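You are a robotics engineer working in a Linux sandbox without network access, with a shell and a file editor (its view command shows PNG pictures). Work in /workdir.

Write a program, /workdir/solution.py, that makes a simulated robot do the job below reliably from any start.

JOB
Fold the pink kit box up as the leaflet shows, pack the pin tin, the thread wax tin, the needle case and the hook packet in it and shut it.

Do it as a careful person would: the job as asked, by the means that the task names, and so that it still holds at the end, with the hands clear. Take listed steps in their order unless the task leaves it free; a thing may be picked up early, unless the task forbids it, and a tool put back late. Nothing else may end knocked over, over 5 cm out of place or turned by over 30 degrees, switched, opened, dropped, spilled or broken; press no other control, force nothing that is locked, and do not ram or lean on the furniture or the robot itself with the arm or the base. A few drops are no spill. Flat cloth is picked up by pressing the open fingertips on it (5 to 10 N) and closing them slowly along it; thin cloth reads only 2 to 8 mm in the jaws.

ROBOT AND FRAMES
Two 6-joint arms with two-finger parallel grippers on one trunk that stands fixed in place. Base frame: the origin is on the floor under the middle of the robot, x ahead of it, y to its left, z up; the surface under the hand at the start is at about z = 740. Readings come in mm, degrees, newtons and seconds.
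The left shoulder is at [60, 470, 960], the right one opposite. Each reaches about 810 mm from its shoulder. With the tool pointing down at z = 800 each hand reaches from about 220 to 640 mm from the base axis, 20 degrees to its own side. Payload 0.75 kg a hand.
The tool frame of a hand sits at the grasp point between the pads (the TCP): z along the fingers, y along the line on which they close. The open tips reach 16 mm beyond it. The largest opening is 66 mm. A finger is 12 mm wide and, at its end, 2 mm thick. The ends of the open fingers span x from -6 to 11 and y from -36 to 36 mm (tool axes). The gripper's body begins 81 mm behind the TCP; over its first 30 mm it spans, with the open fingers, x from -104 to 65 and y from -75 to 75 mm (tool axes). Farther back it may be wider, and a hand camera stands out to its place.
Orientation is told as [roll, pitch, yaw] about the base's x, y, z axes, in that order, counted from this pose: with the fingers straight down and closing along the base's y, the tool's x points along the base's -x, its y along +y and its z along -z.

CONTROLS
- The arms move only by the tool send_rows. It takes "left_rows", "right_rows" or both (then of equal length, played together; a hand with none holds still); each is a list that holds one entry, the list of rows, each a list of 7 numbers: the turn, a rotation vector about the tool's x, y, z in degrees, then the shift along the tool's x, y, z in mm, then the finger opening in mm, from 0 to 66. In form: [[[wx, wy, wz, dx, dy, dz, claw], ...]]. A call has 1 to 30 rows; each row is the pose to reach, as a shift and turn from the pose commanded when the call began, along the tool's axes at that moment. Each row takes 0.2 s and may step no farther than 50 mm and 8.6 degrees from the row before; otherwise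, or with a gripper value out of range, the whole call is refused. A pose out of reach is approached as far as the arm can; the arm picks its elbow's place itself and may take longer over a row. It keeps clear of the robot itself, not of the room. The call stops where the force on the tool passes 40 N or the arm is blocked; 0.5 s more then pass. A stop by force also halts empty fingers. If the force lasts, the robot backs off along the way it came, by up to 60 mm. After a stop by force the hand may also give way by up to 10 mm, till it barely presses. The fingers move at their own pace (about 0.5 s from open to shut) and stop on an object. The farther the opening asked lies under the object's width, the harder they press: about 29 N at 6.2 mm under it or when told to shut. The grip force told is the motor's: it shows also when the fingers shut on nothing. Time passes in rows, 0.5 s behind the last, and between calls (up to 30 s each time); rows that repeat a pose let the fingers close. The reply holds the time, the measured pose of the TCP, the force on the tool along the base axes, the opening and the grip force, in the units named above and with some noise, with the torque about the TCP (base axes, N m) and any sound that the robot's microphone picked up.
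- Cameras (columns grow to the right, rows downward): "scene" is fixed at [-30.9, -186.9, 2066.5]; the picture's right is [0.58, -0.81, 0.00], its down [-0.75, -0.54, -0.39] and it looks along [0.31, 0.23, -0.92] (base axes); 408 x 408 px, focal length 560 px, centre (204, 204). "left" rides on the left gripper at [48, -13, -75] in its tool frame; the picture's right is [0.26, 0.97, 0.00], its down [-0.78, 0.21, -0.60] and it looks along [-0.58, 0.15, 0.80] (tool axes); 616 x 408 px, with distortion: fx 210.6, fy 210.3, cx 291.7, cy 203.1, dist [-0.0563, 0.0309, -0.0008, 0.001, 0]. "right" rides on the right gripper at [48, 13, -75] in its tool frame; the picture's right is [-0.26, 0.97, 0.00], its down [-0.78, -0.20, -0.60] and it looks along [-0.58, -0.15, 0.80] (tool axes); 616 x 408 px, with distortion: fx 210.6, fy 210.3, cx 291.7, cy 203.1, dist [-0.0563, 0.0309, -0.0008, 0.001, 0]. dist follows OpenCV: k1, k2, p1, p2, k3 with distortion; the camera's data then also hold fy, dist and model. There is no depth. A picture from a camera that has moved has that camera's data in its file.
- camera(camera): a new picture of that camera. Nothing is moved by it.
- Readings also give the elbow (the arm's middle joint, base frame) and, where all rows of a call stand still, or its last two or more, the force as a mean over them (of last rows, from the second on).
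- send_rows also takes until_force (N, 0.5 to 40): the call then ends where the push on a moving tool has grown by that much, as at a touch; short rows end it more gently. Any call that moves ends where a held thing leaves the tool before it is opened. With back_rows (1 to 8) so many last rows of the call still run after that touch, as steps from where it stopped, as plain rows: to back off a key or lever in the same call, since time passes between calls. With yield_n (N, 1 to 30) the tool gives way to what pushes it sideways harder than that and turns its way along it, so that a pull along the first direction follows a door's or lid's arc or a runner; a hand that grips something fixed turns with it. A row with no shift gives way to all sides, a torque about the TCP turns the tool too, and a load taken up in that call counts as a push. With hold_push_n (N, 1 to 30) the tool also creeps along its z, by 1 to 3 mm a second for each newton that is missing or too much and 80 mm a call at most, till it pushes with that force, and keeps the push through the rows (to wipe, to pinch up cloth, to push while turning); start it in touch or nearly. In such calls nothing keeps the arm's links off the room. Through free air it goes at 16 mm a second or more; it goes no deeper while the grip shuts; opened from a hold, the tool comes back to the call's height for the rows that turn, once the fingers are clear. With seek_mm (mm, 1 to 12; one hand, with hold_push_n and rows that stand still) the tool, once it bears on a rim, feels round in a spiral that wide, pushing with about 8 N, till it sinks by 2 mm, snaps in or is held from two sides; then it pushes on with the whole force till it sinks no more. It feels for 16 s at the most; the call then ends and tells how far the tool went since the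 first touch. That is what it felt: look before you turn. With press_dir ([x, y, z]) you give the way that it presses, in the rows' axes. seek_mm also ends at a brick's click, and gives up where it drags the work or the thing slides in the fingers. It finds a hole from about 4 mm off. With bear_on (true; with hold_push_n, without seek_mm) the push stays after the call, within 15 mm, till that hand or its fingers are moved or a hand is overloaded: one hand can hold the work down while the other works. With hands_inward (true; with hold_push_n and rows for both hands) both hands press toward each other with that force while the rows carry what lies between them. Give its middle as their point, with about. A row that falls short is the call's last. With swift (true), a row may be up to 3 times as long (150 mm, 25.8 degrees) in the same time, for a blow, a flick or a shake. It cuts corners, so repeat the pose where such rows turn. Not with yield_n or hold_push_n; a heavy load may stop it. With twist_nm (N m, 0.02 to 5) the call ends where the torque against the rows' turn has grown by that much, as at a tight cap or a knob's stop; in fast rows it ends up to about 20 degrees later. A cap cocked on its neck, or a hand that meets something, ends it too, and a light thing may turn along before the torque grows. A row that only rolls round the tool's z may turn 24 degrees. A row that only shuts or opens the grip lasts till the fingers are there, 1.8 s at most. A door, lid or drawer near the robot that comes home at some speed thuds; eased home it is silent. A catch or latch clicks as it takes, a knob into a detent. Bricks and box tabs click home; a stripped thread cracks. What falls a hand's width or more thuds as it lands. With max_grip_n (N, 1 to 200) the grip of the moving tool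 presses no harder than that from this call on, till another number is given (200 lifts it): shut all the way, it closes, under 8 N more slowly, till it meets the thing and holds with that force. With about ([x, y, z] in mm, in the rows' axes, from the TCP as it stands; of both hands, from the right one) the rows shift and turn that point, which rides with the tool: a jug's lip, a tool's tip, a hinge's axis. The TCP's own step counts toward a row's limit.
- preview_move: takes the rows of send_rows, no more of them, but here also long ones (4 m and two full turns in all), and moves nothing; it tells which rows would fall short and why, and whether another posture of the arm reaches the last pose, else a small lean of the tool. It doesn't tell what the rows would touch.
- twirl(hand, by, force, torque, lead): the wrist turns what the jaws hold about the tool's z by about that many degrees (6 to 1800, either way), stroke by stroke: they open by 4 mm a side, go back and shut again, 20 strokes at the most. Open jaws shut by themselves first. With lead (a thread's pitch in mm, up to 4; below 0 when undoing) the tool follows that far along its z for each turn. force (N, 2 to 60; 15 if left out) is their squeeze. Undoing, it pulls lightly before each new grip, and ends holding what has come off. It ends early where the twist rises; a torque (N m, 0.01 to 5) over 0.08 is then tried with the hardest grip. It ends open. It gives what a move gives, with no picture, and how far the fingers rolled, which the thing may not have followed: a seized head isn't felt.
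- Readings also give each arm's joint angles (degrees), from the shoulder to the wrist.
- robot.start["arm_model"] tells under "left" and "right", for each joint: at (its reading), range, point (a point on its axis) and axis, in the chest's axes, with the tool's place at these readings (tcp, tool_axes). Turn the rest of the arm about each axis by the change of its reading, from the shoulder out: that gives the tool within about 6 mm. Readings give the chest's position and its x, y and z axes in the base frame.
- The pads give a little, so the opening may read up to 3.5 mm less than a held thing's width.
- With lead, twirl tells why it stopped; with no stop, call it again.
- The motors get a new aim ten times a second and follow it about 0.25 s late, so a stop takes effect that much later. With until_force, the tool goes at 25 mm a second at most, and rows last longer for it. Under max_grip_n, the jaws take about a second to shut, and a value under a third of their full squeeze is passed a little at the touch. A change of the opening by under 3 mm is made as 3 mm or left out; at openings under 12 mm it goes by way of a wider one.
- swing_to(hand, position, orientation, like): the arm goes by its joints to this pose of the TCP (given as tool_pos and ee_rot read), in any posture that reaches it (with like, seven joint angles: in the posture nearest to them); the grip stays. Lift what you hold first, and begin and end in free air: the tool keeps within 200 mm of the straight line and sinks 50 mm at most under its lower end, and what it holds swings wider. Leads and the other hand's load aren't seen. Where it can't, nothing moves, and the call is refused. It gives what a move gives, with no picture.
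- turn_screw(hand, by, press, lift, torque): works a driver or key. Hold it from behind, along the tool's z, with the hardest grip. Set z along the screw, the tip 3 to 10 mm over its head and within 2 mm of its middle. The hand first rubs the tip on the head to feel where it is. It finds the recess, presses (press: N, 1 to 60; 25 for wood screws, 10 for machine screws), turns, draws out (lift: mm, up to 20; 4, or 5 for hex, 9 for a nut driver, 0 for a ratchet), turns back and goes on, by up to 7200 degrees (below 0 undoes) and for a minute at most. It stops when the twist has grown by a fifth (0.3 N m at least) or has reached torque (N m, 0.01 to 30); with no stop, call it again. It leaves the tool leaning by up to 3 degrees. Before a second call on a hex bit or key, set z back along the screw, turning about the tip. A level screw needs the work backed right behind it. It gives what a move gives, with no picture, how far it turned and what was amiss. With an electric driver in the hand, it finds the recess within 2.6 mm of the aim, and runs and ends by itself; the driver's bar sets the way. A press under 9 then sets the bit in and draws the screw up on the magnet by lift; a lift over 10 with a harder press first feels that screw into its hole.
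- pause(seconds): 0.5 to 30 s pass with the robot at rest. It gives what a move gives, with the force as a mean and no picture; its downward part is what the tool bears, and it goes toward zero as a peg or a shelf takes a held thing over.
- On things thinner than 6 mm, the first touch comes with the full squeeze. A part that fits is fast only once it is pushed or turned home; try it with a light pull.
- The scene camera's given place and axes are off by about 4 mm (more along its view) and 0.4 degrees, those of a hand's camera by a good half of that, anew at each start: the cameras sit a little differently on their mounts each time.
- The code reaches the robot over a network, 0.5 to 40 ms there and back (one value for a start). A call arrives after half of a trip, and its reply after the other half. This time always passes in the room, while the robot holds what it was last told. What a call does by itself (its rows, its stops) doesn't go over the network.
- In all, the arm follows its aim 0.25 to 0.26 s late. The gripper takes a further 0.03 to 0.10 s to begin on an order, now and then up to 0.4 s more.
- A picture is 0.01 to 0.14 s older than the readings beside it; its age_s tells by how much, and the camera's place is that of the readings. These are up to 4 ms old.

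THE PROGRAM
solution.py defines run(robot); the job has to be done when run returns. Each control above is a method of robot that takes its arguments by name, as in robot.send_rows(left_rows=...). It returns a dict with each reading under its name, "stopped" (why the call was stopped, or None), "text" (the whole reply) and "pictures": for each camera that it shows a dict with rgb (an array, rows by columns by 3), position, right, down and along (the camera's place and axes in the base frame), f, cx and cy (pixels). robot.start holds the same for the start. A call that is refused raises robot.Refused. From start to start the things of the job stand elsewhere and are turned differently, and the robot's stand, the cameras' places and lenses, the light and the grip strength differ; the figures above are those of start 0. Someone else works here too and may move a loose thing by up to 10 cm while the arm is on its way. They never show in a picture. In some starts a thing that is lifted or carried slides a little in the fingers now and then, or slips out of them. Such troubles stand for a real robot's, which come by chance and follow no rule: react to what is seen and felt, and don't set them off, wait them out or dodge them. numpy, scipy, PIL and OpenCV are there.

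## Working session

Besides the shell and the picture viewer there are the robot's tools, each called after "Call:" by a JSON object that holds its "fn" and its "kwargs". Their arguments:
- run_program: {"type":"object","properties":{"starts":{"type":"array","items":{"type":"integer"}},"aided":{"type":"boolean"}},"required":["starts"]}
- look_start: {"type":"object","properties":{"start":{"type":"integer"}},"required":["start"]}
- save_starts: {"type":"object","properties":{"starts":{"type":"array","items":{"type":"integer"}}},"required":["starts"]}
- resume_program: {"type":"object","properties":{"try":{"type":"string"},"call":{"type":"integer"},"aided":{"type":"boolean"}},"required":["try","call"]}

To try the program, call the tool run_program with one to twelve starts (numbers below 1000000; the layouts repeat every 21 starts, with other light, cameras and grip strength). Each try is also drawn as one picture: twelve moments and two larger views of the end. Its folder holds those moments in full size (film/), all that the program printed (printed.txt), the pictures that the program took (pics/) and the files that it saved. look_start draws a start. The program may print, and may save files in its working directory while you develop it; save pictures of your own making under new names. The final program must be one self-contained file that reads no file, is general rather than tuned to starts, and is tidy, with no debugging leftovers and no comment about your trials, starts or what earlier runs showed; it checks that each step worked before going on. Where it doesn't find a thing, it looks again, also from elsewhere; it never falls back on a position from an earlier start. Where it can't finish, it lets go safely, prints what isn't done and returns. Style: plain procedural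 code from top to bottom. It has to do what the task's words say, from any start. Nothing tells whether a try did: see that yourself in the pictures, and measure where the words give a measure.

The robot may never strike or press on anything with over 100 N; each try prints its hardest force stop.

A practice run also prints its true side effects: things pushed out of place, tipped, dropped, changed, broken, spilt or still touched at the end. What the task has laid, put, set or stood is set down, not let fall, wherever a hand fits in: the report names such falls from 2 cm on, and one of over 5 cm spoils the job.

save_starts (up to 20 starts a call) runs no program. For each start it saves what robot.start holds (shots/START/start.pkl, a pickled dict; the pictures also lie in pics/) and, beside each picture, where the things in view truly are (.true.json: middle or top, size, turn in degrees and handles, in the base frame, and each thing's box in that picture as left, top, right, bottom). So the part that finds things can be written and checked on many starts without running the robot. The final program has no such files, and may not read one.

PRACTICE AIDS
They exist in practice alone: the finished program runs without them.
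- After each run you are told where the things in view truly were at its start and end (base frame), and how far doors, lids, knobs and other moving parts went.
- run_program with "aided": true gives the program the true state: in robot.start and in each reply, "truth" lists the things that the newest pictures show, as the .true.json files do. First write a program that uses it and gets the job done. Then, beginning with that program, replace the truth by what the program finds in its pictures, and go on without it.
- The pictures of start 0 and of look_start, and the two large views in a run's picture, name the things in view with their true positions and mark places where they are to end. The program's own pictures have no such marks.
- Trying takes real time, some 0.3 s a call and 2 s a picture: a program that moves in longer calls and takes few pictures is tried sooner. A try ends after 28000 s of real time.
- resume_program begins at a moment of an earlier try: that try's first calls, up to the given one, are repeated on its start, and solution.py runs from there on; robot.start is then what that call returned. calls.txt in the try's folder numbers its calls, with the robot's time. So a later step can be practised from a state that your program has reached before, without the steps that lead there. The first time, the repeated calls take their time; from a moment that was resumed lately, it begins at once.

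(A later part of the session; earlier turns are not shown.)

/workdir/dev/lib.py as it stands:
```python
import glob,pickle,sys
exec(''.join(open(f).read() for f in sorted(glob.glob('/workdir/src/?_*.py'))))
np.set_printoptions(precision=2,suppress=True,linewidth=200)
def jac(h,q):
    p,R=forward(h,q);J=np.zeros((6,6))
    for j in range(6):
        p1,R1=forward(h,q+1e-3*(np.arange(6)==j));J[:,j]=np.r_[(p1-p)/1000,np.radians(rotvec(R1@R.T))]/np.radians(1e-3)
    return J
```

```bash
cd /workdir && cat src/c_motion.py
```

```text
# ---------------------------------------------------------------- moving
# The joints are springs with friction: each is led by its friction's width in the way it is going,
# and aimed beyond its place by as much as makes the fingertips push with the force that is wanted.

FRICTION = vec(0.12, 0.88, 0.38, 0.2, 0.27, 0.2)
STIFFNESS = vec(145, 210, 320, 35, 80, 8)
Pose = namedtuple("Pose", "p R claw force", defaults=(np.zeros(3),))


def begin(robot):
    state.clear()
    state["robot"], state["reply"] = robot, robot.start
    for hand in HANDS:
        restart_command(hand)
        state["claw", hand] = float(np.clip(robot.start[hand + "_gripper_width"], 0, 66))
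    begin_estimate(robot.start)


def read_joints(hand):
    return inverse(hand, *read_pose(state["reply"], hand))


def restart_command(hand):
    state["command", hand] = read_pose(state["reply"], hand)
    state["aim", hand], state["force", hand] = read_joints(hand), np.zeros(3)
    state["lead", hand], state["bias", hand], state["hold", hand] = np.zeros(6), np.zeros(6), None


def hand_pose(hand):
    """Where the hand truly is."""
    return Pose(*true_from_read(hand, *read_pose(state["reply"], hand)), state["reply"][hand + "_gripper_width"])


def aimed_pose(hand):
    """Where the hand was last sent."""
    return Pose(*true_from_read(hand, *forward(hand, state["aim", hand])), state["claw", hand], state["force", hand])


def joints_for(hand, pose):
    """The joint readings at which the hand truly has this pose."""
    q = inverse(hand, pose.p, pose.R)
    return q - joint_error(hand, q - joint_error(hand, q, state["mean"]), state["mean"])


def give(hand, q, force):
    """By how many degrees each joint gives while the fingertips push with this force."""
    if not force.any():
        return np.zeros(6)
    tips = [p + R @ TIP for p, R in (forward(hand, q + step) for step in np.vstack([np.zeros(6), np.eye(6) / 100]))]
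    return np.degrees(np.degrees((tips[1:] - tips[0]) @ force / 10) / STIFFNESS)


def between(a, b, step, degrees):
    """Evenly spaced poses from a (left out) to b."""
    swing = rotvec(a.R.T @ b.R)
    n = int(np.ceil(max(1e-6, np.linalg.norm(b.p - a.p) / step, np.linalg.norm(swing) / degrees,
                        np.linalg.norm(b.force - a.force) / 4)))
    return [Pose(a.p + (b.p - a.p) * k, a.R @ turn(swing * k), a.claw + (b.claw - a.claw) * k,
                 a.force + (b.force - a.force) * k) for k in np.arange(1, n + 1) / n]


def send(tracks, **options):
    """Play tracks of (joint readings, opening, force) for one hand or both."""
    rows = {hand: [Pose(*state["command", hand], state["claw", hand])] for hand in tracks}
    last = {hand: state["aim", hand] + give(hand, state["aim", hand], state["force", hand]) for hand in tracks}
    for k in range(max(map(len, tracks.values()))):
        steps = {}
        for hand, track in tracks.items():
            q, claw, force = track[min(k, len(track) - 1)]
            state["aim", hand], state["claw", hand], state["force", hand] = q, float(np.clip(claw, 0, 66)), force
            q = q + give(hand, q, force)
            state["lead", hand], last[hand] = np.clip(state["lead", hand] + 12 * (q - last[hand]), -FRICTION, FRICTION), q
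            target = Pose(*forward(hand, q + state["lead", hand] - state["bias", hand]), state["claw", hand])
            steps[hand] = between(rows[hand][-1], target, 48, 8.4)
        for hand, poses in steps.items():
            rows[hand] += poses + poses[-1:] * (max(map(len, steps.values())) - len(poses))
    for hand in tracks:
        reset(SLOT[hand, "play"], 0, PLAY)
    play({hand: rows[hand][1:] for hand in tracks}, options)


def play(rows, options):
    """Send rows of read poses; card that merely slides out from between open fingers does not end the move."""
    while any(rows.values()):
        arguments, done = {}, 30
        for hand in rows:
            (p, R), part = state["command", hand], rows[hand][:done]
            arguments[hand + "_rows"] = [[np.r_[rotvec(R.T @ row.R), (row.p - p) @ R, np.clip(row.claw, 0, 66)].tolist()
                                          for row in part]]
            state["command", hand] = part[-1][:2]
        reply = state["reply"] = state["robot"].send_rows(**arguments, **options)
        slid = re.search(r"row (\d+).*left the tool", reply["stopped"] or "")
        if slid and len(rows) == 1 and part[int(slid[1]) - 1].claw > 3:
            done = int(slid[1])
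            state["command", hand] = read_pose(reply, hand)
            rows[hand][done:done] = between(Pose(*state["command", hand], part[done - 1].claw), part[done - 1], 48, 8.4)
        elif reply["stopped"] or "commanded pose is now" in reply["text"]:
            for hand in rows:
                restart_command(hand)
            raise Mishap(reply["stopped"] or "the arm fell short")
        rows = {hand: rows[hand][done:] for hand in rows}


def line_track(hand, poses, step, degrees=4):
    last, track = aimed_pose(hand), []
    for pose in poses:
        track += [(joints_for(hand, at), at.claw, at.force) for at in between(last, pose, step, degrees)]
        last = pose
    return track


def move(hand, *poses, step=10, degrees=4, **options):
    """Move along straight lines."""
    send({hand: line_track(hand, poses, step, degrees)}, **options)


def joint_path(hand, poses):
    """Poses along a way that is straight in the joints between the given ones."""
    path = []
    for a, b in zip(poses, poses[1:]):
        q0, q1 = inverse(hand, a.p, a.R), inverse(hand, b.p, b.R)
        rough = [forward(hand, q0 + (q1 - q0) * k / 6) for k in range(7)]
        n = 1 + int(sum(max(np.linalg.norm(v[0] - u[0]) / 30, np.linalg.norm(rotvec(u[1].T @ v[1])) / 7)
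                        for u, v in zip(rough, rough[1:])))
        path += [Pose(*forward(hand, q0 + (q1 - q0) * k), a.claw + (b.claw - a.claw) * k) for k in np.arange(1, n + 1) / n]
    return path


def swing(hand, *poses):
    """Move through free air, ending gently."""
    path = joint_path(hand, [aimed_pose(hand), *poses])
    path[-1:] = between(([aimed_pose(hand)] + path)[-2], path[-1], 10, 3)
    send({hand: [(joints_for(hand, pose), pose.claw, pose.force) for pose in path]})
    state["bias", hand] += 0.5 * (read_joints(hand) - state["aim", hand])


def set_claw(hand, claw, **options):
    send({hand: [(state["aim", hand], claw, state["force", hand])] * 2}, **options)


def take_view(camera):
    return make_view(camera, state["robot"].camera(camera=camera)["pictures"][camera], state["reply"])


def look(camera):
    """Take a picture and bring the estimate up to date with it."""
    view = take_view(camera)
    mean, cov, view["explained"] = fit_view(view)
    if view["explained"] < 0.5 * len(view["edges"][0]) - 30:
        raise Mishap("the box is not where it was expected")
    state["mean"], state["cov"] = mean, cov
    return view


# ---------------------------------------------------------------- finding room

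PLATFORM_EDGE, PLATFORM_TOP = 183.0, 835.0
LEAFLET_FOOT, LEAFLET_FACE, LEAFLET_HALF = vec(615, 0, TABLE), vec(-0.84, 0, 0.545), 240.0


def other(hand):
    return HANDS[hand == "left"]


def leaning(spin, lean, toward):
    """Tool axes: the fingers down, turned by spin, then tipped by lean so that they point toward a heading."""
    return turn(rot_z(toward) @ vec(0, -lean, 0)) @ rot_z(spin) @ np.diag([-1.0, 1.0, -1.0])


def parked(hand):
    return Pose(vec(270, 370 * SIDE[hand], 1010), leaning(0, 0, 0), 66)


def room_around(balls, press=0):
    """Clearance from the leaflet, of all but the fingers from the table, and of the hand as it is aimed for
    pressing down from the robot's platform."""
    c, r = balls
    platform = np.hypot(np.maximum(c[:, 0] - PLATFORM_EDGE, 0), np.maximum(c[:, 2] - 2.5 * press - PLATFORM_TOP, 0)) - r
    leaflet = np.maximum((c - LEAFLET_FOOT) @ LEAFLET_FACE, abs(c[:, 1]) - LEAFLET_HALF) - r
    return min(platform.min(), leaflet.min(), (c[:, 2] - r)[FINGERS:].min() - TABLE)


def card_tree(shapes, without=()):
    """A search tree over the raised card at some sets of crease angles."""
    b, B = box_pose()
    cloud = np.vstack([card_cloud(angles, without) for angles in shapes])
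    return cKDTree(np.vstack([cloud[cloud[:, 2] > 6], -100 * UP]) @ B.T + b)


def room_from_card(balls, tree, first=0):
    return (tree.query(balls[0][first:])[0] - balls[1][first:]).min()


def travel(hand, pose):
    """Bring a hand through free air to a pose, by the most direct way that has room."""
    start, tree = aimed_pose(hand)._replace(force=np.zeros(3)), card_tree([creases()])
    rest = hand_balls(other(hand), *hand_pose(other(hand))[:3])

    def room(at):
        balls = hand_balls(hand, *at[:3])
        low = (balls[0][:, 2] - balls[1]).min() - TABLE - 30 * (at.p[1] > 130)
        return min(room_around(balls), gap_between(balls, rest) - 8, room_from_card(balls, tree), low,
                   4 * joint_margin(hand, at.p, at.R) + 25)

    def via(at, rise, out):
        return at._replace(p=at.p + UP * rise + unit((shoulder(hand) - at.p) * [1, 1, 0]) * out)

    ways = [[pose]] + [[via(start, *shift), via(pose, *shift), pose] for shift in (
        (40, 0), (80, 0), (50, 60), (120, 30), (110, 110), (200, 60))]
    ways += [[via(start, *shift), parked(hand), via(pose, *shift), pose] for shift in ((60, 20), (150, 40))]
    enough, widest = min(18, room(start) - 1, room(pose) - 1), (-np.inf, None)
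    for way in ways:
        widest = max(widest, (min(map(room, joint_path(hand, [start, *way]))), way), key=lambda entry: entry[0])
        if widest[0] >= enough:
            break
    if widest[0] < min(enough, 0):
        raise Mishap(f"the {hand} hand finds no free way")
    swing(hand, *widest[1])


def park(*hands):
    for hand in hands or HANDS:
        if np.linalg.norm(aimed_pose(hand).p - parked(hand).p) > 15:
            travel(hand, parked(hand))
```

```bash
cd /workdir && cat src/d_strokes.py
```

```text
# ---------------------------------------------------------------- strokes
# A stroke's poses are made in the box frame, so that they follow each new look at the box.

ELASTIC_BEND = 16.0
FULL_BEND = 142.0
KEPT_SHARE = 0.58
CREASE_MOMENT = 1.2
FREE = cKDTree([-1000 * UP])
Plan = namedtuple("Plan", "worth room hand choice hold balls")


def from_box(pose, place=None):
    b, B = place or box_pose()
    return Pose(b + B @ pose.p, B @ pose.R, pose.claw, B @ pose.force)


def stroke(hand, *poses, **options):
    move(hand, *map(from_box, poses), **options)


def raised(pose, rise):
    return pose._replace(p=pose.p + UP * rise, force=np.zeros(3))


def withdrawn(pose, way):
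    return pose._replace(p=pose.p - pose.R[:, 2] * way, force=np.zeros(3))


def tip_at(point, R, finger, claw, force=np.zeros(3)):
    """The pose with a fingertip over a point and its lowest corner at that point's height."""
    p = point - R @ fingertip(finger, claw)
    p[2] = point[2] - (finger_edges(finger, claw) @ R[2]).min()
    return Pose(p, R, claw, force)


def pinching(angles, name, spot, way, flip, claw):
    """The pose with the fingers on both faces of a panel, pointing along a way of the blank, their tips at a spot."""
    point, F = panel_point(angles, name, spot)
    R = F @ tool_axes(vec(*way, 0), flip * UP)
    return Pose(point - R @ TIP, R, claw)


def rate(hand, options, obstacles, count):
    """The best of some options (cost, choice, poses) for one hand; each pose has its trees for body and fingers."""
    plans = []
    for cost, choice, poses in options:
        poses = [from_box(pose) for pose in poses]
        room, filled = min(25, 2 * min(joint_margin(hand, pose.p, pose.R) for pose in poses) + 6), []
        if room > -10 and len(poses) > 1 and abs(np.diff([inverse(hand, pose.p, pose.R) for pose in poses], axis=0)).max() > 130:
            continue
        for pose, (body, fingers) in zip(poses, obstacles):
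            if room > -10:
                filled.append(hand_balls(hand, *pose[:3]))
                room = min(room, room_around(filled[-1], -pose.force[2]) + 5, room_from_card(filled[-1], body, FINGERS) + 5,
                           2 * room_from_card(filled[-1], fingers) + 12)
        if room > -10:
            plans.append(Plan(room - cost, room, hand, choice, None, tuple(map(np.concatenate, zip(*filled)))))
    return sorted(plans, key=lambda plan: -plan.worth)[:count]


def presses(*spots):
    """Ways to press shut fingertips on spots of the flat card, the first spots and the upright ways first."""
    def options(hand):
        (b, B), held = box_pose(), state["hold", hand]
        heading = np.degrees(np.arctan2(*((b - shoulder(hand)) @ B)[1::-1]))
        if held is not None and cdist(spots, [(held.p + held.R @ TIP)[:2]]).min() < 1:
            yield -8, held, [held]
        for k, spot in enumerate(spots):
            for lean, toward in [(0, 0)] + list(product((15, 25, 35, 45), (-60, -30, 0, 30, 60))):
                for spin in range(0, 360, 45):
                    pose = tip_at(vec(*spot, CARD), leaning(spin, lean, heading + toward), 0, 0)
                    yield k + lean / 15, pose, [pose._replace(force=-18 * UP)]

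    return options


def plan_stroke(options, shapes, touched, holds=None, held=()):
    """Choose a hand and an option, and for the other hand one of its ways to hold the box."""
    obstacles = [(card_tree([shape]), card_tree([shape], touched)) for shape in shapes]
    swept, plans = [(card_tree([creases(), *shapes]), card_tree([creases(), *shapes], held))], []
    for hand in HANDS:
        works = rate(hand, options, obstacles, 16)
        if holds is None:
            plans += works
        elif works:
            for work, hold in product(works, rate(other(hand), holds(other(hand)), swept, 150)):
                room = min(work.room, hold.room, 0.7 * gap_between(work.balls, hold.balls))
                cost = work.room - work.worth + hold.room - hold.worth
                plans.append(work._replace(worth=room - cost, room=room, hold=hold.choice))
    return best(plans)


def best(plans):
    return max(filter(None, plans), key=lambda plan: plan.worth, default=None)


def hold_down(hand, pose, force=-12 * UP):
    """Press shut fingertips on the flat card."""
    travel(hand, from_box(raised(pose, 60)))
    stroke(hand, raised(pose, 8), pose._replace(force=-5 * UP))
    move(hand, hand_pose(hand)._replace(claw=0, force=box_pose()[1] @ force))
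    state["hold", hand] = pose


def let_up(*hands):
    for hand in hands or HANDS:
        if state["hold", hand] is not None:
            here, state["hold", hand] = hand_pose(hand)._replace(claw=0), None
            move(hand, here, raised(here, 60), step=15)


def get_ready(plan, force=-10 * UP):
    """Have the other hand hold the card down as a plan wants it, unless it does so already."""
    if state["hold", other(plan.hand)] is not plan.hold:
        let_up()
        park(plan.hand)
        hold_down(other(plan.hand), plan.hold, force)


def expect(name, value, spread):
    reset(SLOT["creases"][[INDEX[name]]], value, spread)


def box_was_touched():
    loosen(SLOT["box"], [5, 5, 0, 0, 0, 2.5])


def chosen(plan, what):
    if plan is None or plan.room < 0:
        raise Mishap(f"no room to {what}")
    say(what, plan_line(plan))
    return plan


def dwell(seconds):
    """Keep a crease bent, so that it takes its set."""
    state["reply"] = state["robot"].pause(seconds=seconds)


def slack(pose):
    return pose._replace(force=np.zeros(3))


# ---------------------------------------------------------------- lifting a panel off the mat
# One leaning finger of the open hand takes the free edge up: first with its very tip, by friction,
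# until the crease has a set, and then from beneath.

LIFT_CLAW, PRISE_LEAN = 56.0, 11.0
Edge = namedtuple("Edge", "crease panel spot width")


def lifted(edge, bend):
    """Crease angles while an edge is lifted: the creases between it and the one that folds give a little."""
    _, hinge, out, _ = PANELS[edge.crease]
    length = (vec(*edge.spot) - hinge) @ out
    changed = {name: angle(name) + ELASTIC_BEND * load(edge, bend) * (vec(*edge.spot) - PANELS[name][1]) @ out / length
               for name in carried_by(edge.panel)[:-len(carried_by(edge.crease))]}
    return creases({**changed, edge.crease: bend})


def load(edge, bend):
    """The share of its first stiffness with which a crease resists a bend."""
    return np.interp(bend - angle(edge.crease), [0, ELASTIC_BEND, 60], [0, 1, 0.7])


def carrying(edge, bend, lean, finger, under, squeeze=0):
    """The pose in which a finger bears the edge, its tip so far under it and squeezing it toward the crease."""
    shape, out = lifted(edge, bend), vec(*PANELS[edge.crease][2], 0)
    point, F = panel_point(shape, edge.panel, edge.spot)
    R, claw = turn(np.cross(UP, out) * lean) @ tool_axes(-UP, finger * out), np.interp(bend, [100, 125], [LIFT_CLAW, 14])
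    chord = (point - panel_point(shape, edge.crease, PANELS[edge.crease][1])[0]) @ np.stack([out, UP], 1)
    lift = load(edge, bend) * CREASE_MOMENT * edge.width / np.linalg.norm(chord)
    force = unit(chord) @ (lift * np.stack([UP, -out]) - squeeze * np.stack([out, UP]))
    corner = point - F[:, 2] * CARD / 2
    if under == 0:
        return tip_at(corner, R, finger, claw, force)
    tip = corner + under * (R[:, 2] if F[:, 2] @ R[:, 2] < 0 else -F @ out)
    return Pose(tip - R @ fingertip(finger, claw), R, claw, force)


def plan_lift(edge, top, holds):
    bends = (0, 50, 95, top)
    options = [(abs(lean - 25) / 4, (edge, lean, finger),
                [carrying(edge, bend, lean if bend else PRISE_LEAN, finger, 10 * (bend > 0)) for bend in bends])
               for lean in (15, 20, 25) for finger in (-1, 1)]
    return plan_stroke(options, [lifted(edge, bend) for bend in bends],
                       [name for name in NAMES if edge.crease in carried_by(name)], holds)


def gap_under(edge):
    return panel_point(creases(), edge.panel, edge.spot)[0][2] - CARD / 2


def prise_up(hand, edge, finger, squeeze):
    """Slide a fingertip over the mat until the gripper's motor feels the edge, and take that up by friction."""
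    out, at = vec(*PANELS[edge.crease][2], 0), carrying(edge, 0, PRISE_LEAN, finger, 0)
    outside = at._replace(p=at.p + 6 * out)
    stroke(hand, raised(outside, 5), outside._replace(force=-5 * UP), step=6)
    for push in squeeze + vec(2, 3.5, 5):
        stroke(hand, at._replace(p=at.p - 3 * out, force=-4 * UP - push * out), step=3)
        tell(hand, f"push {push}", finger)
        if state["reply"][hand + "_grip_force"] > squeeze:
            break
    arc = [carrying(edge, bend, PRISE_LEAN, finger, 0, push) for bend in np.linspace(0, 36, 13)]
    stroke(hand, *(pose._replace(p=pose.p - (3 + k / 4) * out) for k, pose in enumerate(arc)), step=5)
    tell(hand, "prised", finger)
    stroke(hand, *(slack(pose._replace(p=pose.p + 4 * out)) for pose in arc[:5:-3]), raised(outside._replace(p=at.p + 12 * out), 18))


def lift_edge(plan, top, squeeze):
    """Take an edge off the mat and carry it up till its crease is bent to the top angle; the other hand holds."""
    hand, (edge, lean, finger), out = plan.hand, plan.choice, vec(*PANELS[plan.choice[0].crease][2], 0)

    def beside(lean, under):
        at = slack(carrying(edge, angle(edge.crease), lean, finger, under))
        return at._replace(p=at.p + 10 * out)

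    travel(hand, from_box(raised(beside(PRISE_LEAN, 0), 25)))
    look(hand)
    for harder in (0, 1, 2):
        if gap_under(edge) < 4:
            prise_up(hand, edge, finger, squeeze + harder)
            box_was_touched()
            expect(edge.crease, 8, 8)
            look(hand)
    if gap_under(edge) < 4:
        raise Mishap("the edge slips off the finger")
    under = min(10, gap_under(edge) - 1)
    stroke(hand, beside(lean, under), *(
        carrying(edge, bend, lean, finger, np.interp(bend, [40, 60], [under, 11]), np.interp(bend, [30, 60], [4, 0]))
        for bend in np.linspace(angle(edge.crease), top, int(top / 7))))
    box_was_touched()


def ease_off(plan, top):
    """Let a carried panel spring back, and draw the hand away."""
    edge, lean, finger = plan.choice
    way = [slack(carrying(edge, bend, lean, finger, 11)) for bend in np.linspace(top, KEPT_SHARE * top - 10, 7)]
    stroke(plan.hand, *way, withdrawn(way[-1], 50), step=20)
    expect(edge.crease, KEPT_SHARE * top, 8)


# ---------------------------------------------------------------- pinching

def plan_pinch(name, grips, shapes, holds=None):
    """Choose among grips (cost, spot, way) on a panel that is to take some shapes."""
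    options = [(cost, (spot, way, flip), [pinching(shape, name, spot, way, flip, 20) for shape in shapes])
               for cost, spot, way in grips for flip in (-1, 1)]
    return plan_stroke(options, shapes, [name, PANELS[name][0]], holds)


def take_hold(hand, name, grip):
    travel(hand, from_box(withdrawn(pinching(creases(), name, *grip, 36), 55)))
    look(hand)
    around = pinching(creases(), name, *grip, 36)
    stroke(hand, withdrawn(around, 40), around)
    set_claw(hand, 0)
    if not 0.3 < state["reply"][hand + "_gripper_width"] < 14:
        raise Mishap("the fingers missed the card")


def let_go(hand):
    set_claw(hand, 30)
    move(hand, withdrawn(aimed_pose(hand), 60), step=15)


def twist_in(name, grips, holds, others):
    """Pinch a raised panel and turn it about its crease so far that it springs back to nearly square."""
    def shapes(start, end, n):
        return [creases({**others, name: bend}) for bend in np.linspace(start, end, n)]

    plan = chosen(plan_pinch(name, grips, shapes(angle(name), FULL_BEND, 4), holds), "fold a flap")
    get_ready(plan)
    take_hold(plan.hand, name, plan.choice)
    there, back = shapes(angle(name), FULL_BEND, 19), shapes(FULL_BEND, KEPT_SHARE * FULL_BEND, 9)
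    stroke(plan.hand, *(pinching(shape, name, *plan.choice, 0) for shape in there), step=20, degrees=8.2)
    tell(plan.hand, "twisted")
    dwell(4); peek(plan.hand)
    expect(name, KEPT_SHARE * FULL_BEND, 8)
    stroke(plan.hand, *(pinching(shape, name, *plan.choice, 0) for shape in back + [creases()]), step=20, degrees=8.2)
    box_was_touched()
    let_go(plan.hand)
    look(plan.hand)


# ---------------------------------------------------------------- moving the box

def placed(x, y, yaw):
    return vec(x, y, TABLE), rot_z(yaw)


def way_to(goal):
    """Places of the box from where it is to a goal (x, y, yaw)."""
    now = state["mean"][SLOT["box"][[0, 1, 5]]]
    shift = np.r_[goal[:2] - now[:2], wrap(goal[2] - now[2])]
    n = int(max(np.linalg.norm(shift[:2]) / 10, abs(shift[2]) / 2.5)) + 1
    return [now + shift * k / n for k in range(n + 1)]


def slide_box(name, grips, goal):
    """Pinch a raised wall and slide the box to a goal."""
    way, tree, plans = way_to(goal), card_tree([creases()], [name]), []
    if len(way) <= 2:
        return
    for hand, (cost, spot, direction), flip in product(HANDS, grips, (-1, 1)):
        pose, (b, B) = pinching(creases(), name, spot, direction, flip, 20), box_pose()
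        ends = [from_box(pose, placed(*place)) for place in (way[0], way[len(way) // 2], way[-1])]
        options = [(cost, (spot, direction, flip), [Pose((end.p - b) @ B, B.T @ end.R, 20) for end in ends])]
        plans += rate(hand, options, [(tree, tree)] + [(FREE, FREE)] * 2, 1)
    plan = chosen(best(plans), "take hold of the box")
    let_up()
    park(other(plan.hand))
    take_hold(plan.hand, name, plan.choice)
    held = pinching(creases(), name, *plan.choice, 0)
    move(plan.hand, *(from_box(held, placed(*place)) for place in way_to(goal)[::2] + [goal]), step=25)
    box_is_near(goal, 6)
    let_go(plan.hand)
    look(plan.hand)
```

```bash
cd /workdir && cat src/e_steps.py; cat src/dbg.py; cat dev/common.py; cat dev/mk.py; cat dev/plan1.py
```

```text
# ---------------------------------------------------------------- the sides and the ears

def fan(way, turns):
    return [(abs(deg) / 5, (rot_z(deg) @ vec(*way, 0))[:2]) for deg in turns]


def side_grips(s):
    return [(cost + abs(y) / 20, (s * 124, y), way) for y in (0, -40, 40) for cost, way in fan((-s, 0), (0, -20, 20, -35, 35))]


def fold_side(s):
    name = "side", s
    plans = [plan_lift(Edge(name, name, (s * 144.4, y), 136.6), FULL_BEND, presses((0, y), (-s * 40, y), (-s * 70, y)))
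             for y in (0, -40, 40)]
    plan = chosen(best(plans), "lift a side")
    get_ready(plan, vec(4 * s, 0, -18))
    lift_edge(plan, FULL_BEND, 6)
    tell(plan.hand, "bent"); dwell(5); tell(plan.hand, "held")
    ease_off(plan, FULL_BEND)
    look(plan.hand)


def ear_grips(name):
    s, end = name[1], PANELS[name][2][1]
    return [(cost, (s * 124, end * 102), way) for cost, way in fan((-s, 0), (0, -15, 15, -30, 30))]


def fold_ear(name):
    far = [(0, 150), (0, 230), (0, 275)] if name[0] == "front ear" else [(0, 230), (0, 275), (0, -150), (0, -90)]
    twist_in(name, ear_grips(name), presses(*far), {PANELS[name][0]: 88})


# ---------------------------------------------------------------- the front
# Either crease of the wall top may give first, so only their sum, the roll, is steered.

FRONT_EDGE = Edge("rim", "inner", (0, -170.9), 189.0)
INWARD = vec(0, 1, 0)
FIRST_ROLL, SET_ROLL = 68.0, 108.0


def rolled(front, roll):
    """Crease angles with the front wall so far up and its top rolled so far over."""
    share = np.interp(angle("rim") - angle("inner"), [-20, 20], [0.1, 0.9])
    rim = np.interp(roll, [0, 100, 150, 180], [0, 100 * share, 5 + 100 * share, 90])
    return creases({"front": front, "rim": rim, "inner": roll - rim})


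def roll_now():
    return angle("rim") + angle("inner")


def expect_front(front, roll):
    for name, value, spread in (("front", front, 8), ("rim", roll / 2, 15), ("inner", roll / 2, 15)):
        expect(name, value, spread)
    box_was_touched()


def on_inner_wall(front, roll, y, clear=0):
    point, F = panel_point(rolled(front, roll), "inner", (0, y))
    return point - F[:, 2] * (CARD / 2 + clear)


def raising(front, roll, lean, finger):
    """A fingertip behind the half raised inner wall pushes the front wall up."""
    R = turn([lean, 0, 0]) @ tool_axes(-UP, -finger * INWARD)
    push = panel_point(rolled(front, roll), "inner", (0, 0))[1][:, 2] * np.interp(front, [15, 45], [3.5, 2.5])
    return Pose(on_inner_wall(front, roll, -155) - R @ fingertip(finger, LIFT_CLAW), R, LIFT_CLAW, push)


def plan_front_lift():
    stages = [(0, FIRST_ROLL), (35, FIRST_ROLL), (70, FIRST_ROLL)]
    options = [(abs(lean - 25) / 4, (FRONT_EDGE, lean, finger),
                [carrying(FRONT_EDGE, 0, PRISE_LEAN, finger, 0)] + [raising(*stage, lean, finger) for stage in stages])
               for lean in (20, 25) for finger in (-1, 1)]
    return plan_stroke(options, [creases()] + [rolled(*stage) for stage in stages], ["front", "rim", "inner"],
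                       presses((0, 0), (0, 20), (-50, 10), (50, 10), (0, 35)))


def lift_front():
    plan = chosen(plan_front_lift(), "lift the front wall")
    get_ready(plan, vec(0, -4, -18))
    lift_edge(plan, FIRST_ROLL - 12, 6)
    stroke(plan.hand, *(raising(front, FIRST_ROLL, *plan.choice[1:]) for front in np.linspace(10, 72, 10)))
    tell(plan.hand, "up"); dwell(3); tell(plan.hand, "held")
    way = [slack(raising(*(k * vec(72, FIRST_ROLL)), *plan.choice[1:])) for k in np.linspace(1, KEPT_SHARE - 0.1, 5)]
    stroke(plan.hand, *way, withdrawn(way[-1], 40), step=20)
    expect_front(*(KEPT_SHARE * vec(72, FIRST_ROLL)))
    tell(plan.hand, "free")
    look(plan.hand)


def top_bends(n):
    return [rolled(np.interp(k, [0, 0.3], [angle("front"), 35]), roll_now() + (SET_ROLL - roll_now()) * k)
            for k in np.linspace(0, 1, n)]


def plan_top_bend():
    grips = [(cost, (0, -146), way) for cost, way in fan((0, 1), (0, -15, 15, -30, 30))]
    return plan_pinch("inner", grips, top_bends(4))


def bend_top():
    """Pinch the inner wall and turn it in, with the foot of the front wall pressed on the mat."""
    plan = chosen(plan_top_bend(), "bend the wall top")
    let_up()
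    park(other(plan.hand))
    take_hold(plan.hand, "inner", plan.choice)
    poses = [pinching(shape, "inner", *plan.choice, 0) for shape in top_bends(12)]
    stroke(plan.hand, *(pose._replace(force=-UP * min(4, 2 * k)) for k, pose in enumerate(poses)), step=20, degrees=7)
    tell(plan.hand, "twisted"); dwell(4); peek(plan.hand); tell(plan.hand, "held")
    stroke(plan.hand, *(pinching(rolled(38, roll), "inner", *plan.choice, 0)
                        for roll in np.linspace(SET_ROLL, KEPT_SHARE * SET_ROLL, 7)[1:]), step=20, degrees=8.2)
    expect_front(40, KEPT_SHARE * SET_ROLL)
    let_go(plan.hand)
    tell(plan.hand, "free")
    look(plan.hand)


def spanning(tip, other_tip, along, finger, force):
    """The pose with one fingertip at a point and the other at another, pointing as near as may be along a way."""
    across, claw = unit(tip - other_tip), np.linalg.norm(tip - other_tip)
    R = tool_axes(along - across * (across @ along), finger * across)
    return Pose(tip - R @ fingertip(finger, claw), R, claw, force)


def rolling(s, finger, steps):
    """One fingertip rolls the inner wall down. The other first presses side s upright, so that its ear fits
    under the wall top, and then goes round the corner to close the roll against the front wall."""
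    keys = np.array([
        # front, roll, the tip's gap, the other tip from it (bearing, distance, rise), lean, push down and on the side
        (angle("front"), roll_now(), 12, 17, 62, -15, 24, 0, 0),
        (angle("front"), roll_now(), 1, 17, 62, -15, 24, 0, 0),
        (62, 66, 1, 17, 61, -22, 14, 1, 0),
        (78, 86, 1, 17, 61, -23, 8, 2, 0),
        (82, 90, 1, 14, 47, -21, 6, 2, 1.5),
        (92, 100, 1, 10, 46, -14, 4, 3, 1.5),
        (92, 125, 1, 10, 46, -3, 0, 4, 1.5),
        (91, 150, 1, 10, 46, 0, -5, 5, 1.5),
        (90, 148, 1, -15, 62, -2, 0, 4, 0),
        (90, 148, 1, -50, 62, -10, 12, 4, 0),
        (90, 148, 0, -90, 32, -15, 25, 4, 0),
        (90, 152, 0, -90, 22, -10.3, 25, 4, 0)])
    poses = []
    for k in np.arange(steps * (len(keys) - 1) + 1) / steps:
        front, roll, gap, bearing, reach, rise, lean, down, inward = (np.interp(k, range(len(keys)), key) for key in keys.T)
        tip = on_inner_wall(front, roll, -152, gap) + vec(s * 52, 0, 0)
        poses.append(spanning(tip, tip + (rot_z(bearing) @ vec(reach, 0, rise)) * [s, 1, 1], turn([lean, 0, 0]) @ -UP,
                              finger, vec(-s * inward, 0, -down)))
    return poses, [rolled(*key[:2]) for key in keys]


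def squeezing(s, finger, lean):
    """The double wall between the pads. Tipping them inward makes the inner pad draw the inner wall down."""
    R = turn([lean, 0, 0]) @ tool_axes(-UP, finger * INWARD)
    width = np.interp(lean, [-20, 0, 25], [19, 9.5, 19])
    return Pose(vec(s * 52, -73, 30) - R @ fingertip(-finger, width), R, 0, -UP * np.interp(lean, [15, 25], [8, 3]))


def plan_roll(s):
    name = "side", -s
    upright = creases({name: 90.5})
    holds = [(cost + abs(y - 15) / 20, ((-s * 122, y), way, flip), [pinching(upright, name, (-s * 122, y), way, flip, 24)])
             for y in (15, -10, 35) for cost, way in fan((s, 0), (0, -15, 15, -30, 30, -42, 42)) for flip in (-1, 1)]
    options = [(0, (s, finger), rolling(s, finger, 1)[0]) for finger in (-1, 1)]
    return plan_stroke(options, rolling(s, 1, 1)[1], NAMES, lambda hand: holds, [name])


RIDGE = vec(0, -65.5, 54)


def ridge_presses(s):
    """Ways to set shut fingertips across the ridge of the double wall, toward its end at side s."""
    for x, across, along, flip in product((85, 70, 55, 40), (0, 10, 20, 30, 40, -10, -20), (0, 12, 24, 36), (-1, 1)):
        R = turn([-across, 0, 0]) @ turn([0, s * along, 0]) @ tool_axes(-UP, vec(flip, 0, 0))
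        pose = Pose(RIDGE + vec(s * x, 0, 0) - R @ TIP, R, 0)
        yield abs(across) / 3 + along / 12, pose, [pose._replace(force=-28 * UP)]


def plan_beside(hand, options, busy):
    """The best option for one hand while the other has a pose."""
    tree, rest = card_tree([creases()]), hand_balls(other(hand), *busy[:3])
    plans = []
    for plan in rate(hand, options, [(tree, FREE)], 500):
        room = min(plan.room, 0.7 * gap_between(plan.balls, rest))
        plans.append(plan._replace(worth=plan.worth - plan.room + room, room=room))
    return best(plans)


# ---------------------------------------------------------------- the back wall

BACK_CREASE = vec(0, 71.6, CARD / 2)


def tipped(pose, bend):
    """A hand's pose once the tray that it holds is tipped over the back crease."""
    T = turn([-bend, 0, 0])
    return pose._replace(p=BACK_CREASE + T @ (pose.p - BACK_CREASE), R=T @ pose.R)


def wall_grips():
    """Grips (cost, wall, spot, way) on the tray's three standing walls."""
    turns = (0, -15, 15, -30, 30, -45, 45, -55, 55)
    return ([(cost / 2, ("side", s), (s * 112, y), way) for s in (-1, 1) for y in (-25, 0, 25) for cost, way in fan((-s, 0), turns)]
            + [(cost / 2, "front", (x, -88), way) for x in (-45, 0, 45) for cost, way in fan((0, 1), turns)])


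def plan_tipping():
    plans = []
    for cost, name, spot, way in wall_grips():
        walls = ["front", "rim", "inner", ("front ear", -1), ("front ear", 1)] if name == "front" else [name]
        tree = card_tree([creases()], walls)
        options = [(cost, (name, (spot, way, flip)), [tipped(pinching(creases(), name, spot, way, flip, 20), bend)
                                                      for bend in (0, 25, 50, 75, 95)]) for flip in (-1, 1)]
        plans += [plan for hand in HANDS for plan in rate(hand, options, [(tree, tree)] + [(FREE, FREE)] * 4, 1)]
    return best(plans)

import pickle, time, copy, warnings
warnings.simplefilter("ignore")
np.set_printoptions(precision=1, suppress=True, linewidth=200)
OUT = open("dbg.txt", "w")
def say(*a): print(" ".join(" ".join(map(str, a)).split()).replace("[ ", "[").replace(" ]", "]"), file=OUT, flush=True)
CALLS = [0]
TRUTH = {}
QUIET = []
TN = {"floor": "", "front": " front wall", "rim": " wall top", "inner": " inner wall", "back": " back wall", "lid": " lid", "flap": " lid flap"}
for s_, n_ in ((-1, " left"), (1, " right")):
    TN.update({("side", s_): n_ + " side", ("front ear", s_): n_ + " front ear", ("back ear", s_): n_ + " back ear", ("wing", s_): n_ + " lid wing"})
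def short(n): return n if isinstance(n, str) else n[0][0] + n[0].split()[-1][0:2] + "-+"[n[1] > 0]
class Spy:
    def __init__(s, r): s.r = r; s.start = r.start; s.Refused = r.Refused; s.note(r.start)
    def note(s, r):
        if r.get("truth"):
            TRUTH.clear(); TRUTH.update({t["name"]: t for t in r["truth"]})
    def __getattr__(s, n):
        def f(**k):
            CALLS[0] += 1
            r = getattr(s.r, n)(**k); s.note(r)
            extra = [l for l in r["text"].split("\n") if not l.startswith(("time_s", "left_", "right_", "chest", "left joints", "right joints", "taken", "stops so far"))]
            if extra: say("  [%d]" % CALLS[0], " | ".join(extra))
            return r
        return f
def truth_line():
    b = TRUTH.get("pink kit box")
    return (f"({b['centre'][0]:.0f},{b['centre'][1]:.0f},{b['centre'][2]-740:.0f},{b['yaw']:.0f}" + (f",t{b['tilt']}) " if b['tilt'] else ") ") if b else "") + " ".join(f"{short(n)}={TRUTH['pink kit box' + TN[n]]['now']:.0f}" for n in NAMES[1:] if n not in QUIET and "pink kit box" + TN[n] in TRUTH and abs(TRUTH['pink kit box' + TN[n]]['now']) > .5)
def est_line():
    return f"{state['mean'][SLOT['box']][[0,1,5]]} " + " ".join(f"{short(n)}={angle(n):.0f}" for n in NAMES[1:] if n not in QUIET and abs(angle(n)) > .5)
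def tell(hand, tag=""):
    p, R = hand_pose(hand); b, B = box_pose(); r = state["reply"]
    say(f"[{CALLS[0]}] {tag} {hand} tcp{(p-b)@B} err{(p-aimed_pose(hand)[0])@B} q{np.round(read_joints(hand)).astype(int)} F{np.array(r[hand+'_contact_force'])@B} w{r[hand+'_gripper_width']} g{r[hand+'_grip_force']}")
def project(view, X):
    o, C = camera_pose(view); Y = (np.atleast_2d(X) - o) @ C
    uv = cv2.projectPoints(Y, np.zeros(3), np.zeros(3), *lens(view["picture"]))[0].reshape(-1, 2)
    uv[(Y[:, 2] < 5) | (abs(Y[:, :2] / Y[:, 2:]).max(1) > 2.2)] = -99
    return uv
def overlay(view, name):
    im = view["picture"]["rgb"][..., ::-1].copy(); b, B = box_pose(); o, C = camera_in_box(view, state["mean"])
    _, pts, _, _ = model_outline(panel_frames(state["mean"][SLOT["creases"]]), o, C, view["picture"]["f"])
    if len(pts):
        for u, v in project(view, pts @ B.T + b):
            if 0 <= u < im.shape[1] - 1 and 0 <= v < im.shape[0] - 1: im[int(round(v)), int(round(u))] = (0, 255, 255)
    cv2.putText(im, name, (4, 14), 0, .5, (255, 255, 0))
    cv2.imwrite(f"o_{CALLS[0]:03d}_{view['camera']}.png", im)
def peek(camera, tag=""):
    pic = state["robot"].camera(camera=camera)["pictures"][camera]
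    im = pic["rgb"][..., ::-1].copy(); cv2.putText(im, f"{CALLS[0]} {tag}", (4, 14), 0, .5, (255, 255, 0))
    cv2.imwrite(f"o_{CALLS[0]:03d}_{camera}.png", im)
_look = look
CHEAT = [False]
def look(camera, *a, **k):
    v = _look(camera, *a, **k); overlay(v, str(CALLS[0]))
    say(f"[{CALLS[0]}] look {camera} {v['explained']}/{len(v['edges'][0])} EST {est_line()}  TRUE {truth_line()}")
    if CHEAT[0]: cheat()
    return v
def checkpoint(name):
    pickle.dump(({k: tuple(v) if isinstance(v, Pose) else v for k, v in state.items() if k != "robot"}, CALLS[0]), open(f"cp_{name}.pkl", "wb")); say(f"CHECKPOINT {name} at call {CALLS[0]}")
def restore(robot, blob):
    import base64, zlib
    st, CALLS[0] = pickle.loads(zlib.decompress(base64.b64decode(blob))); state.clear(); state.update(st); state["robot"] = Spy(robot)
    for h in HANDS: state["hold", h] = Pose(*state["hold", h]) if state.get(("hold", h)) else None


def calibrate(robot):
    begin(robot); state["robot"] = Spy(robot)
    t = TRUTH["pink kit box"]; state["mean"][SLOT["box"]] = [*t["centre"][:2], 0, 0, 0, t["yaw"]]
    known = {h: fit_fingers(h, robot.start["pictures"][h], 66) for h in HANDS}
    for c in ("scene", "left", "right"):
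        v = make_view(c, robot.start["pictures"][c], robot.start); state["mean"], state["cov"], n = fit_view(v); say(c, n, len(v["edges"][0]), est_line())
    for h in HANDS: swing(h, parked(h))
    look("scene")
    for h in HANDS:
        s = SIDE[h]; c = vec(420, 100 * s, 0)
        for d, z, yaw, lean, tw in (((0, 0), 900, 0, 10, 180), ((0, -40 * s), 850, -70 * s, 30, -90 * s), ((40, 0), 840, -120 * s, 12, 180), ((-20, -40*s), 850, 30 * s, 35, -40 * s), ((0, 20*s), 820, -60 * s, 0, 0)):
            swing(h, Pose(c + vec(*d, z), leaning(yaw, lean, tw), 66)); v = look(h)
            known[h] = known[h] or fit_fingers(h, v["picture"], 66)
        swing(h, parked(h))
        for k in ("offset", "mount", "sag"): say(h, known[h], k, state["mean"][SLOT[h, k]].round(2).tolist(), np.sqrt(np.diag(state["cov"]))[SLOT[h, k]].round(2).tolist())
def tip_now(h, finger):
    p, R, w, _ = hand_pose(h); b, B = box_pose()
    return np.r_[((p + R @ fingertip(finger, w) - b) @ B)[:2], (finger_edges(finger, w) @ R[2]).min() + p[2] - 740]
def tell(hand, tag="", finger=0):
    p, R = hand_pose(hand)[:2]; b, B = box_pose(); r = state["reply"]
    say(f"[{CALLS[0]}] {tag} {hand[0]} tip{tip_now(hand, finger)} err{(p-aimed_pose(hand)[0])@B} q{np.round(read_joints(hand)).astype(int)} F{np.linalg.norm(r[hand+'_contact_force']):.0f} w{r[hand+'_gripper_width']} g{r[hand+'_grip_force']} {truth_line()}")
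def cheat():
    state["mean"][SLOT["creases"][1:]] = [TRUTH["pink kit box" + TN[n]]["now"] if "pink kit box" + TN[n] in TRUTH else angle(n) for n in NAMES[1:]]
def plan_line(p):
    np.set_printoptions(precision=1, suppress=True, linewidth=200, legacy="1.25")
    h='' if p.hold is None else ' hold '+str(p.hold) if not isinstance(p.hold, Pose) else ' hold %s l%.0f'%((p.hold.p+p.hold.R@TIP)[:2].round().astype(int),np.degrees(np.arccos(-p.hold.R[2,2])))
    return 'PLAN %.0f/%.0f %s %s%s'%(p.worth,p.room,p.hand[0],p.choice,h)
def survey():
    let_up(); park(); v = take_view("scene"); sh = find_box(v, state["mean"][5] + np.arange(-40, 41, 4)); say(f"[{CALLS[0]}] survey {sh:.2f} EST {est_line()} TRUE {truth_line()}"); box_was_touched()
def drag(goal):
    for _ in range(3):
        way = way_to(goal)
        if len(way) <= 2: break
        tree = card_tree([creases()]); ob = [(tree, tree)]
        spots = {"right": [(0, -30)], "left": [(0, 200)]}
        hold = {h: rate(h, presses(*spots[h])(h), ob, 1)[0].choice for h in HANDS}
        for h in HANDS: hold_down(h, hold[h], -9 * UP)
        pull = unit(np.r_[(way[-1] - way[0])[:2], 0]) * 4
        send({h: [(joints_for(h, p), 0, -9 * UP + pull) for p in (from_box(hold[h], placed(*pl)) for pl in way)] for h in HANDS})
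        for h in HANDS: let_up(h)
        survey()
"""usage: mk.py exp.py [checkpoint.pkl]  -> solution.py"""
import sys,glob,base64,zlib,pickle
s=''.join(open(f).read() for f in sorted(glob.glob('src/?_*.py')))+open('src/dbg.py').read()
if len(sys.argv)>2:
    st,n=pickle.load(open(sys.argv[2],'rb'));st['reply']={k:v for k,v in st['reply'].items() if k not in('pictures','truth')}
    s+='BLOB=%r\n'%base64.b64encode(zlib.compress(pickle.dumps((st,n))));print('resume at call',n)
else: s+='BLOB=None\n'
open('solution.py','w').write(s+open(sys.argv[1]).read())
exec(open('/workdir/dev/lib.py').read())
import time
class Rb: pass
r=Rb(); r.start=pickle.load(open('/workdir/shots/9/start.pkl','rb')); begin(r)
def put(x,y,yaw): state['mean'][SLOT['box']]=[x,y,0,0,0,yaw]
def setc(d): state['mean'][SLOT['creases']]=0; state['mean'][SLOT['creases']]=creases(d)
def show(p):
    if p is None: return '-'
    h='' if p.hold is None else ' hold '+str(p.hold) if not isinstance(p.hold, Pose) else ' hold %s l%.0f'%((p.hold.p+p.hold.R@TIP)[:2].round().astype(int),np.degrees(np.arccos(-p.hold.R[2,2])))
    return '%.0f/%.0f %s %s%s'%(p.worth,p.room,p.hand[0],p.choice,h)
def extent():
    b,B=box_pose(); c=card_cloud(creases())@B.T+b; return c.min(0)[:2].round().astype(int),c.max(0)[:2].round().astype(int)
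```

```bash
cd /workdir && cat dev/e.py | sed -n 40,70p; cat runs/042_start9/dbg.txt; cat runs/041_start9/dbg.txt; ls runs/042_start9 runs/042_start9/film
```

```text
        send({h: [(joints_for(h, p), 0, -9 * UP + pull) for p in (from_box(hold[h], placed(*pl)) for pl in way)] for h in HANDS})
        for h in HANDS: let_up(h)
        survey()
def run(robot):
    restore(robot, BLOB); CHEAT[0] = True; QUIET.extend([("back ear", -1), ("back ear", 1), ("front ear", -1), ("front ear", 1)])
    try:
        s = 1; h, o, finger = "right", "left", 1
        b, B = box_pose(); R = B.T @ aimed_pose(o).R
        at = Pose(vec(-85, -69.5, 54) - R @ TIP, R, 0)
        stroke(o, raised(at, 14)); stroke(o, raised(at, 8), step=3); tell(o, "above")
        stroke(o, at._replace(force=-6 * UP), step=4); tell(o, "on")
        move(o, hand_pose(o)._replace(claw=0, force=B @ vec(0, -2, -16))); tell(o, "press"); peek(o)
        checkpoint("pressing")
        now = hand_pose(h); pivot = now.p + now.R @ fingertip(finger, 9)
        for lean in (-6, -12, -18, -24):
            R = B @ turn([lean, 0, 0]) @ B.T @ now.R
            w = 9 * np.cos(np.radians(lean)) - 28 * np.sin(np.radians(lean))
            move(h, Pose(pivot + UP * lean / 8 - R @ fingertip(finger, w), R, 0, -6 * UP), degrees=2); tell(h, f"lean {lean}", finger)
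        move(o, hand_pose(o)._replace(claw=0, force=B @ vec(0, -3, -23))); tell(o, "press more"); peek(o)
        set_claw(h, state["reply"][h + "_gripper_width"] - 1.5); tell(h, "eased", finger)
        move(h, now._replace(claw=7.5, force=-6 * UP), degrees=2); tell(h, "upright", finger)
        set_claw(h, 0); tell(h, "squeezed"); peek(o)
        move(o, hand_pose(o)._replace(claw=0), raised(hand_pose(o), 40)._replace(claw=0)); set_claw(h, 30); tell(h, "free"); peek(h); checkpoint("front")
    except Mishap as e:
        say("MISHAP", e); peek("scene"); peek("left"); peek("right")
[215] above l tip[-85. -68. 54.3] err[0. 1.4 -4.8] q[67 52 62 14 37 132] F5 w0.0 g26.4 (396,-107,2,-18) front=91 rim=59 inner=121 ssi-=91 ssi+=91
[216] on l tip[-85.4 -68.2 50.6] err[-0.4 1.3 -0.6] q[67 52 62 15 36 131] F18 w0.0 g25.0 (396,-107,2,-18,t1) front=90 rim=59 inner=120 back=-1 ssi-=91 ssi+=91
[217] press l tip[-85.4 -67.7 50.5] err[-0. 0.4 -0.] q[67 52 62 14 36 132] F25 w0.0 g25.7 (396,-107,2,-18) front=90 rim=60 inner=120 ssi-=91 ssi+=91
CHECKPOINT pressing at call 218
[219] lean -6 r tip[52.5 -65. 19.4] err[-0.1 0.9 -1.2] q[40 38 89 -5 54 61] F15 w9.0 g31.3 (396,-108,1,-19) front=90 rim=67 inner=113 ssi-=91 ssi+=91
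[220] lean -12 r tip[52.4 -64.9 18.2] err[-0.1 1.2 -1.7] q[41 41 84 -7 61 64] F16 w10.9 g32.7 (396,-108,1,-19) front=90 rim=77 inner=104 ssi-=92 ssi+=91
[221] heard: click, click
[221] lean -18 r tip[52.3 -64.9 16.3] err[-0.3 0.8 -2.6] q[43 45 78 -10 69 66] F19 w14.3 g32.9 (396,-108,1,-19) front=91 rim=80 inner=101 ssi-=92 ssi+=91
[222] lean -24 r tip[52.3 -64.8 14.2] err[-0.2 0.4 -3.6] q[44 49 71 -12 77 67] F21 w17.9 g33.0 (396,-107,1,-19) front=91 rim=80 inner=100 ssi-=92 ssi+=91
[223] press more l tip[-85.3 -66. 48.2] err[0. 0. -0.] q[67 52 62 13 36 132] F31 w0.0 g25.9 (396,-107,1,-18) front=91 rim=81 inner=100 ssi-=92 ssi+=91
[225] eased r tip[52.4 -64.1 13.9] err[-0.2 0.7 -3.7] q[44 50 71 -12 77 67] F10 w18.8 g9.5 (396,-107,2,-18) front=90 rim=82 inner=98 ssi-=92 ssi+=91
[226] upright r tip[52.3 -65.4 16.5] err[-0.3 -0.8 -4.8] q[39 36 94 -1 46 58] F15 w9.0 g7.9 (396,-108,2,-19) front=90 rim=85 inner=96 ssi-=92 ssi+=91
[227] squeezed r tip[52.1 -70. 16.6] err[-0.4 -1.1 -4.9] q[39 36 95 -1 46 58] F11 w8.4 g33.2 (396,-108,2,-19) front=90 rim=85 inner=96 ssi-=92 ssi+=91
[230] free r tip[51.2 -70.3 16.5] err[-1.2 -1.3 -4.8] q[39 36 95 -1 46 58] F10 w30.2 g0.0 (395,-108,2,-19) front=89 rim=83 inner=96 ssi-=92 ssi+=91
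CHECKPOINT front at call 231
[209] moved r tip[25.6 -75.8 21.3] err[1.6 1.5 0.3] q[39 35 94 -1 46 57] F15 w8.1 g27.9 (396,-107,2,-18) front=91 rim=58 inner=121 ssi-=91 ssi+=91
press PLAN 12/23 l Pose(p=array([-88.3, -55.2, 66.2]), R=array([[0. , -1. , 0.2], [-0.9, -0.1, -0.5], [0.5, -0.2, -0.8]]), claw=0, force=array([0., 0., 0.]))
[211] look left 434/448 EST [386.2 -109.3 -18.9] front=90 rim=58 inner=122 ssi-=90 ssi+=91 TRUE (396,-107,2,-18) front=91 rim=59 inner=121 ssi-=91 ssi+=91
[213] look left 266/266 EST [386.4 -108.9 -18.7] front=90 rim=58 inner=121 ssi-=91 ssi+=91 TRUE (396,-107,2,-18) front=91 rim=59 inner=121 ssi-=91 ssi+=91
[213] above l tip[-87.1 -64.1 53.8] err[-0.6 1.2 -5.7] q[67 51 63 15 37 132] F4 w0.0 g25.5 (396,-107,2,-18) front=91 rim=59 inner=121 ssi-=91 ssi+=91
CHECKPOINT prepress at call 213
[214] on l tip[-86.4 -63.1 47.6] err[-1.8 2.1 -4.1] q[67 52 64 15 35 131] F14 w0.0 g25.8 (396,-107,2,-18) front=90 rim=59 inner=120 back=-1 ssi-=91 ssi+=91
[216] eased r tip[52.5 -68.8 21.6] err[-0. 1.4 0.5] q[39 35 95 -1 46 58] F2 w9.8 g4.5 (396,-108,2,-18,t1) front=90 rim=58 inner=119 back=-1 ssi-=88 ssi+=88
[217] press 12 l tip[-86.1 -63.1 47.8] err[-0. 0.6 -0.] q[67 52 64 15 35 132] F21 w0.0 g26.0 (396,-108,2,-18) front=90 rim=59 inner=119 ssi-=88 ssi+=88
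[218] press 17 l tip[-86.3 -62.5 47.4] err[-0.2 0.5 -0.4] q[67 52 64 14 35 132] F25 w0.0 g25.0 (396,-108,2,-18) front=90 rim=66 inner=114 ssi-=88 ssi+=88
[219] press 22 l tip[-87.6 -57.4 40.7] err[-1.1 4.9 -6.6] q[67 52 64 13 36 132] F29 w0.0 g25.4 (396,-107,2,-18) front=90 rim=65 inner=115 ssi-=88 ssi+=88
[220] press 28 l tip[-88.3 -56.4 40.6] err[-0.7 0.8 -0.] q[67 52 64 13 37 133] F32 w0.0 g25.9 (396,-107,2,-19) front=90 rim=63 inner=116 ssi-=88 ssi+=88
[221] squeezed r tip[51.4 -67.9 22.1] err[-1.1 2.2 1.1] q[39 35 95 -1 46 58] F6 w8.1 g31.4 (396,-106,2,-19) front=90 rim=62 inner=118 ssi-=88 ssi+=88
[225] free r tip[50.9 -68.8 76.7] err[-1.5 1.5 -4.2] q[39 29 92 -1 55 58] F7 w30.2 g0.5 (395,-118,30,-19,t8) front=83 rim=40 inner=88 back=2 ssi-=87 ssi+=87
CHECKPOINT front at call 226
runs/042_start9:
calls.txt
cp_front.pkl
cp_pressing.pkl
dbg.txt
film
film.png
o_218_left.png
o_224_left.png
o_228_left.png
o_231_right.png
pics
printed.txt
solution.py

runs/042_start9/film:
00_421s.png
01_421s.png
02_443s.png
03_443s.png
04_443s.png
05_443s.png
06_468s.png
07_468s.png
08_468s.png
09_468s.png
10_469s.png
11_469s.png
```

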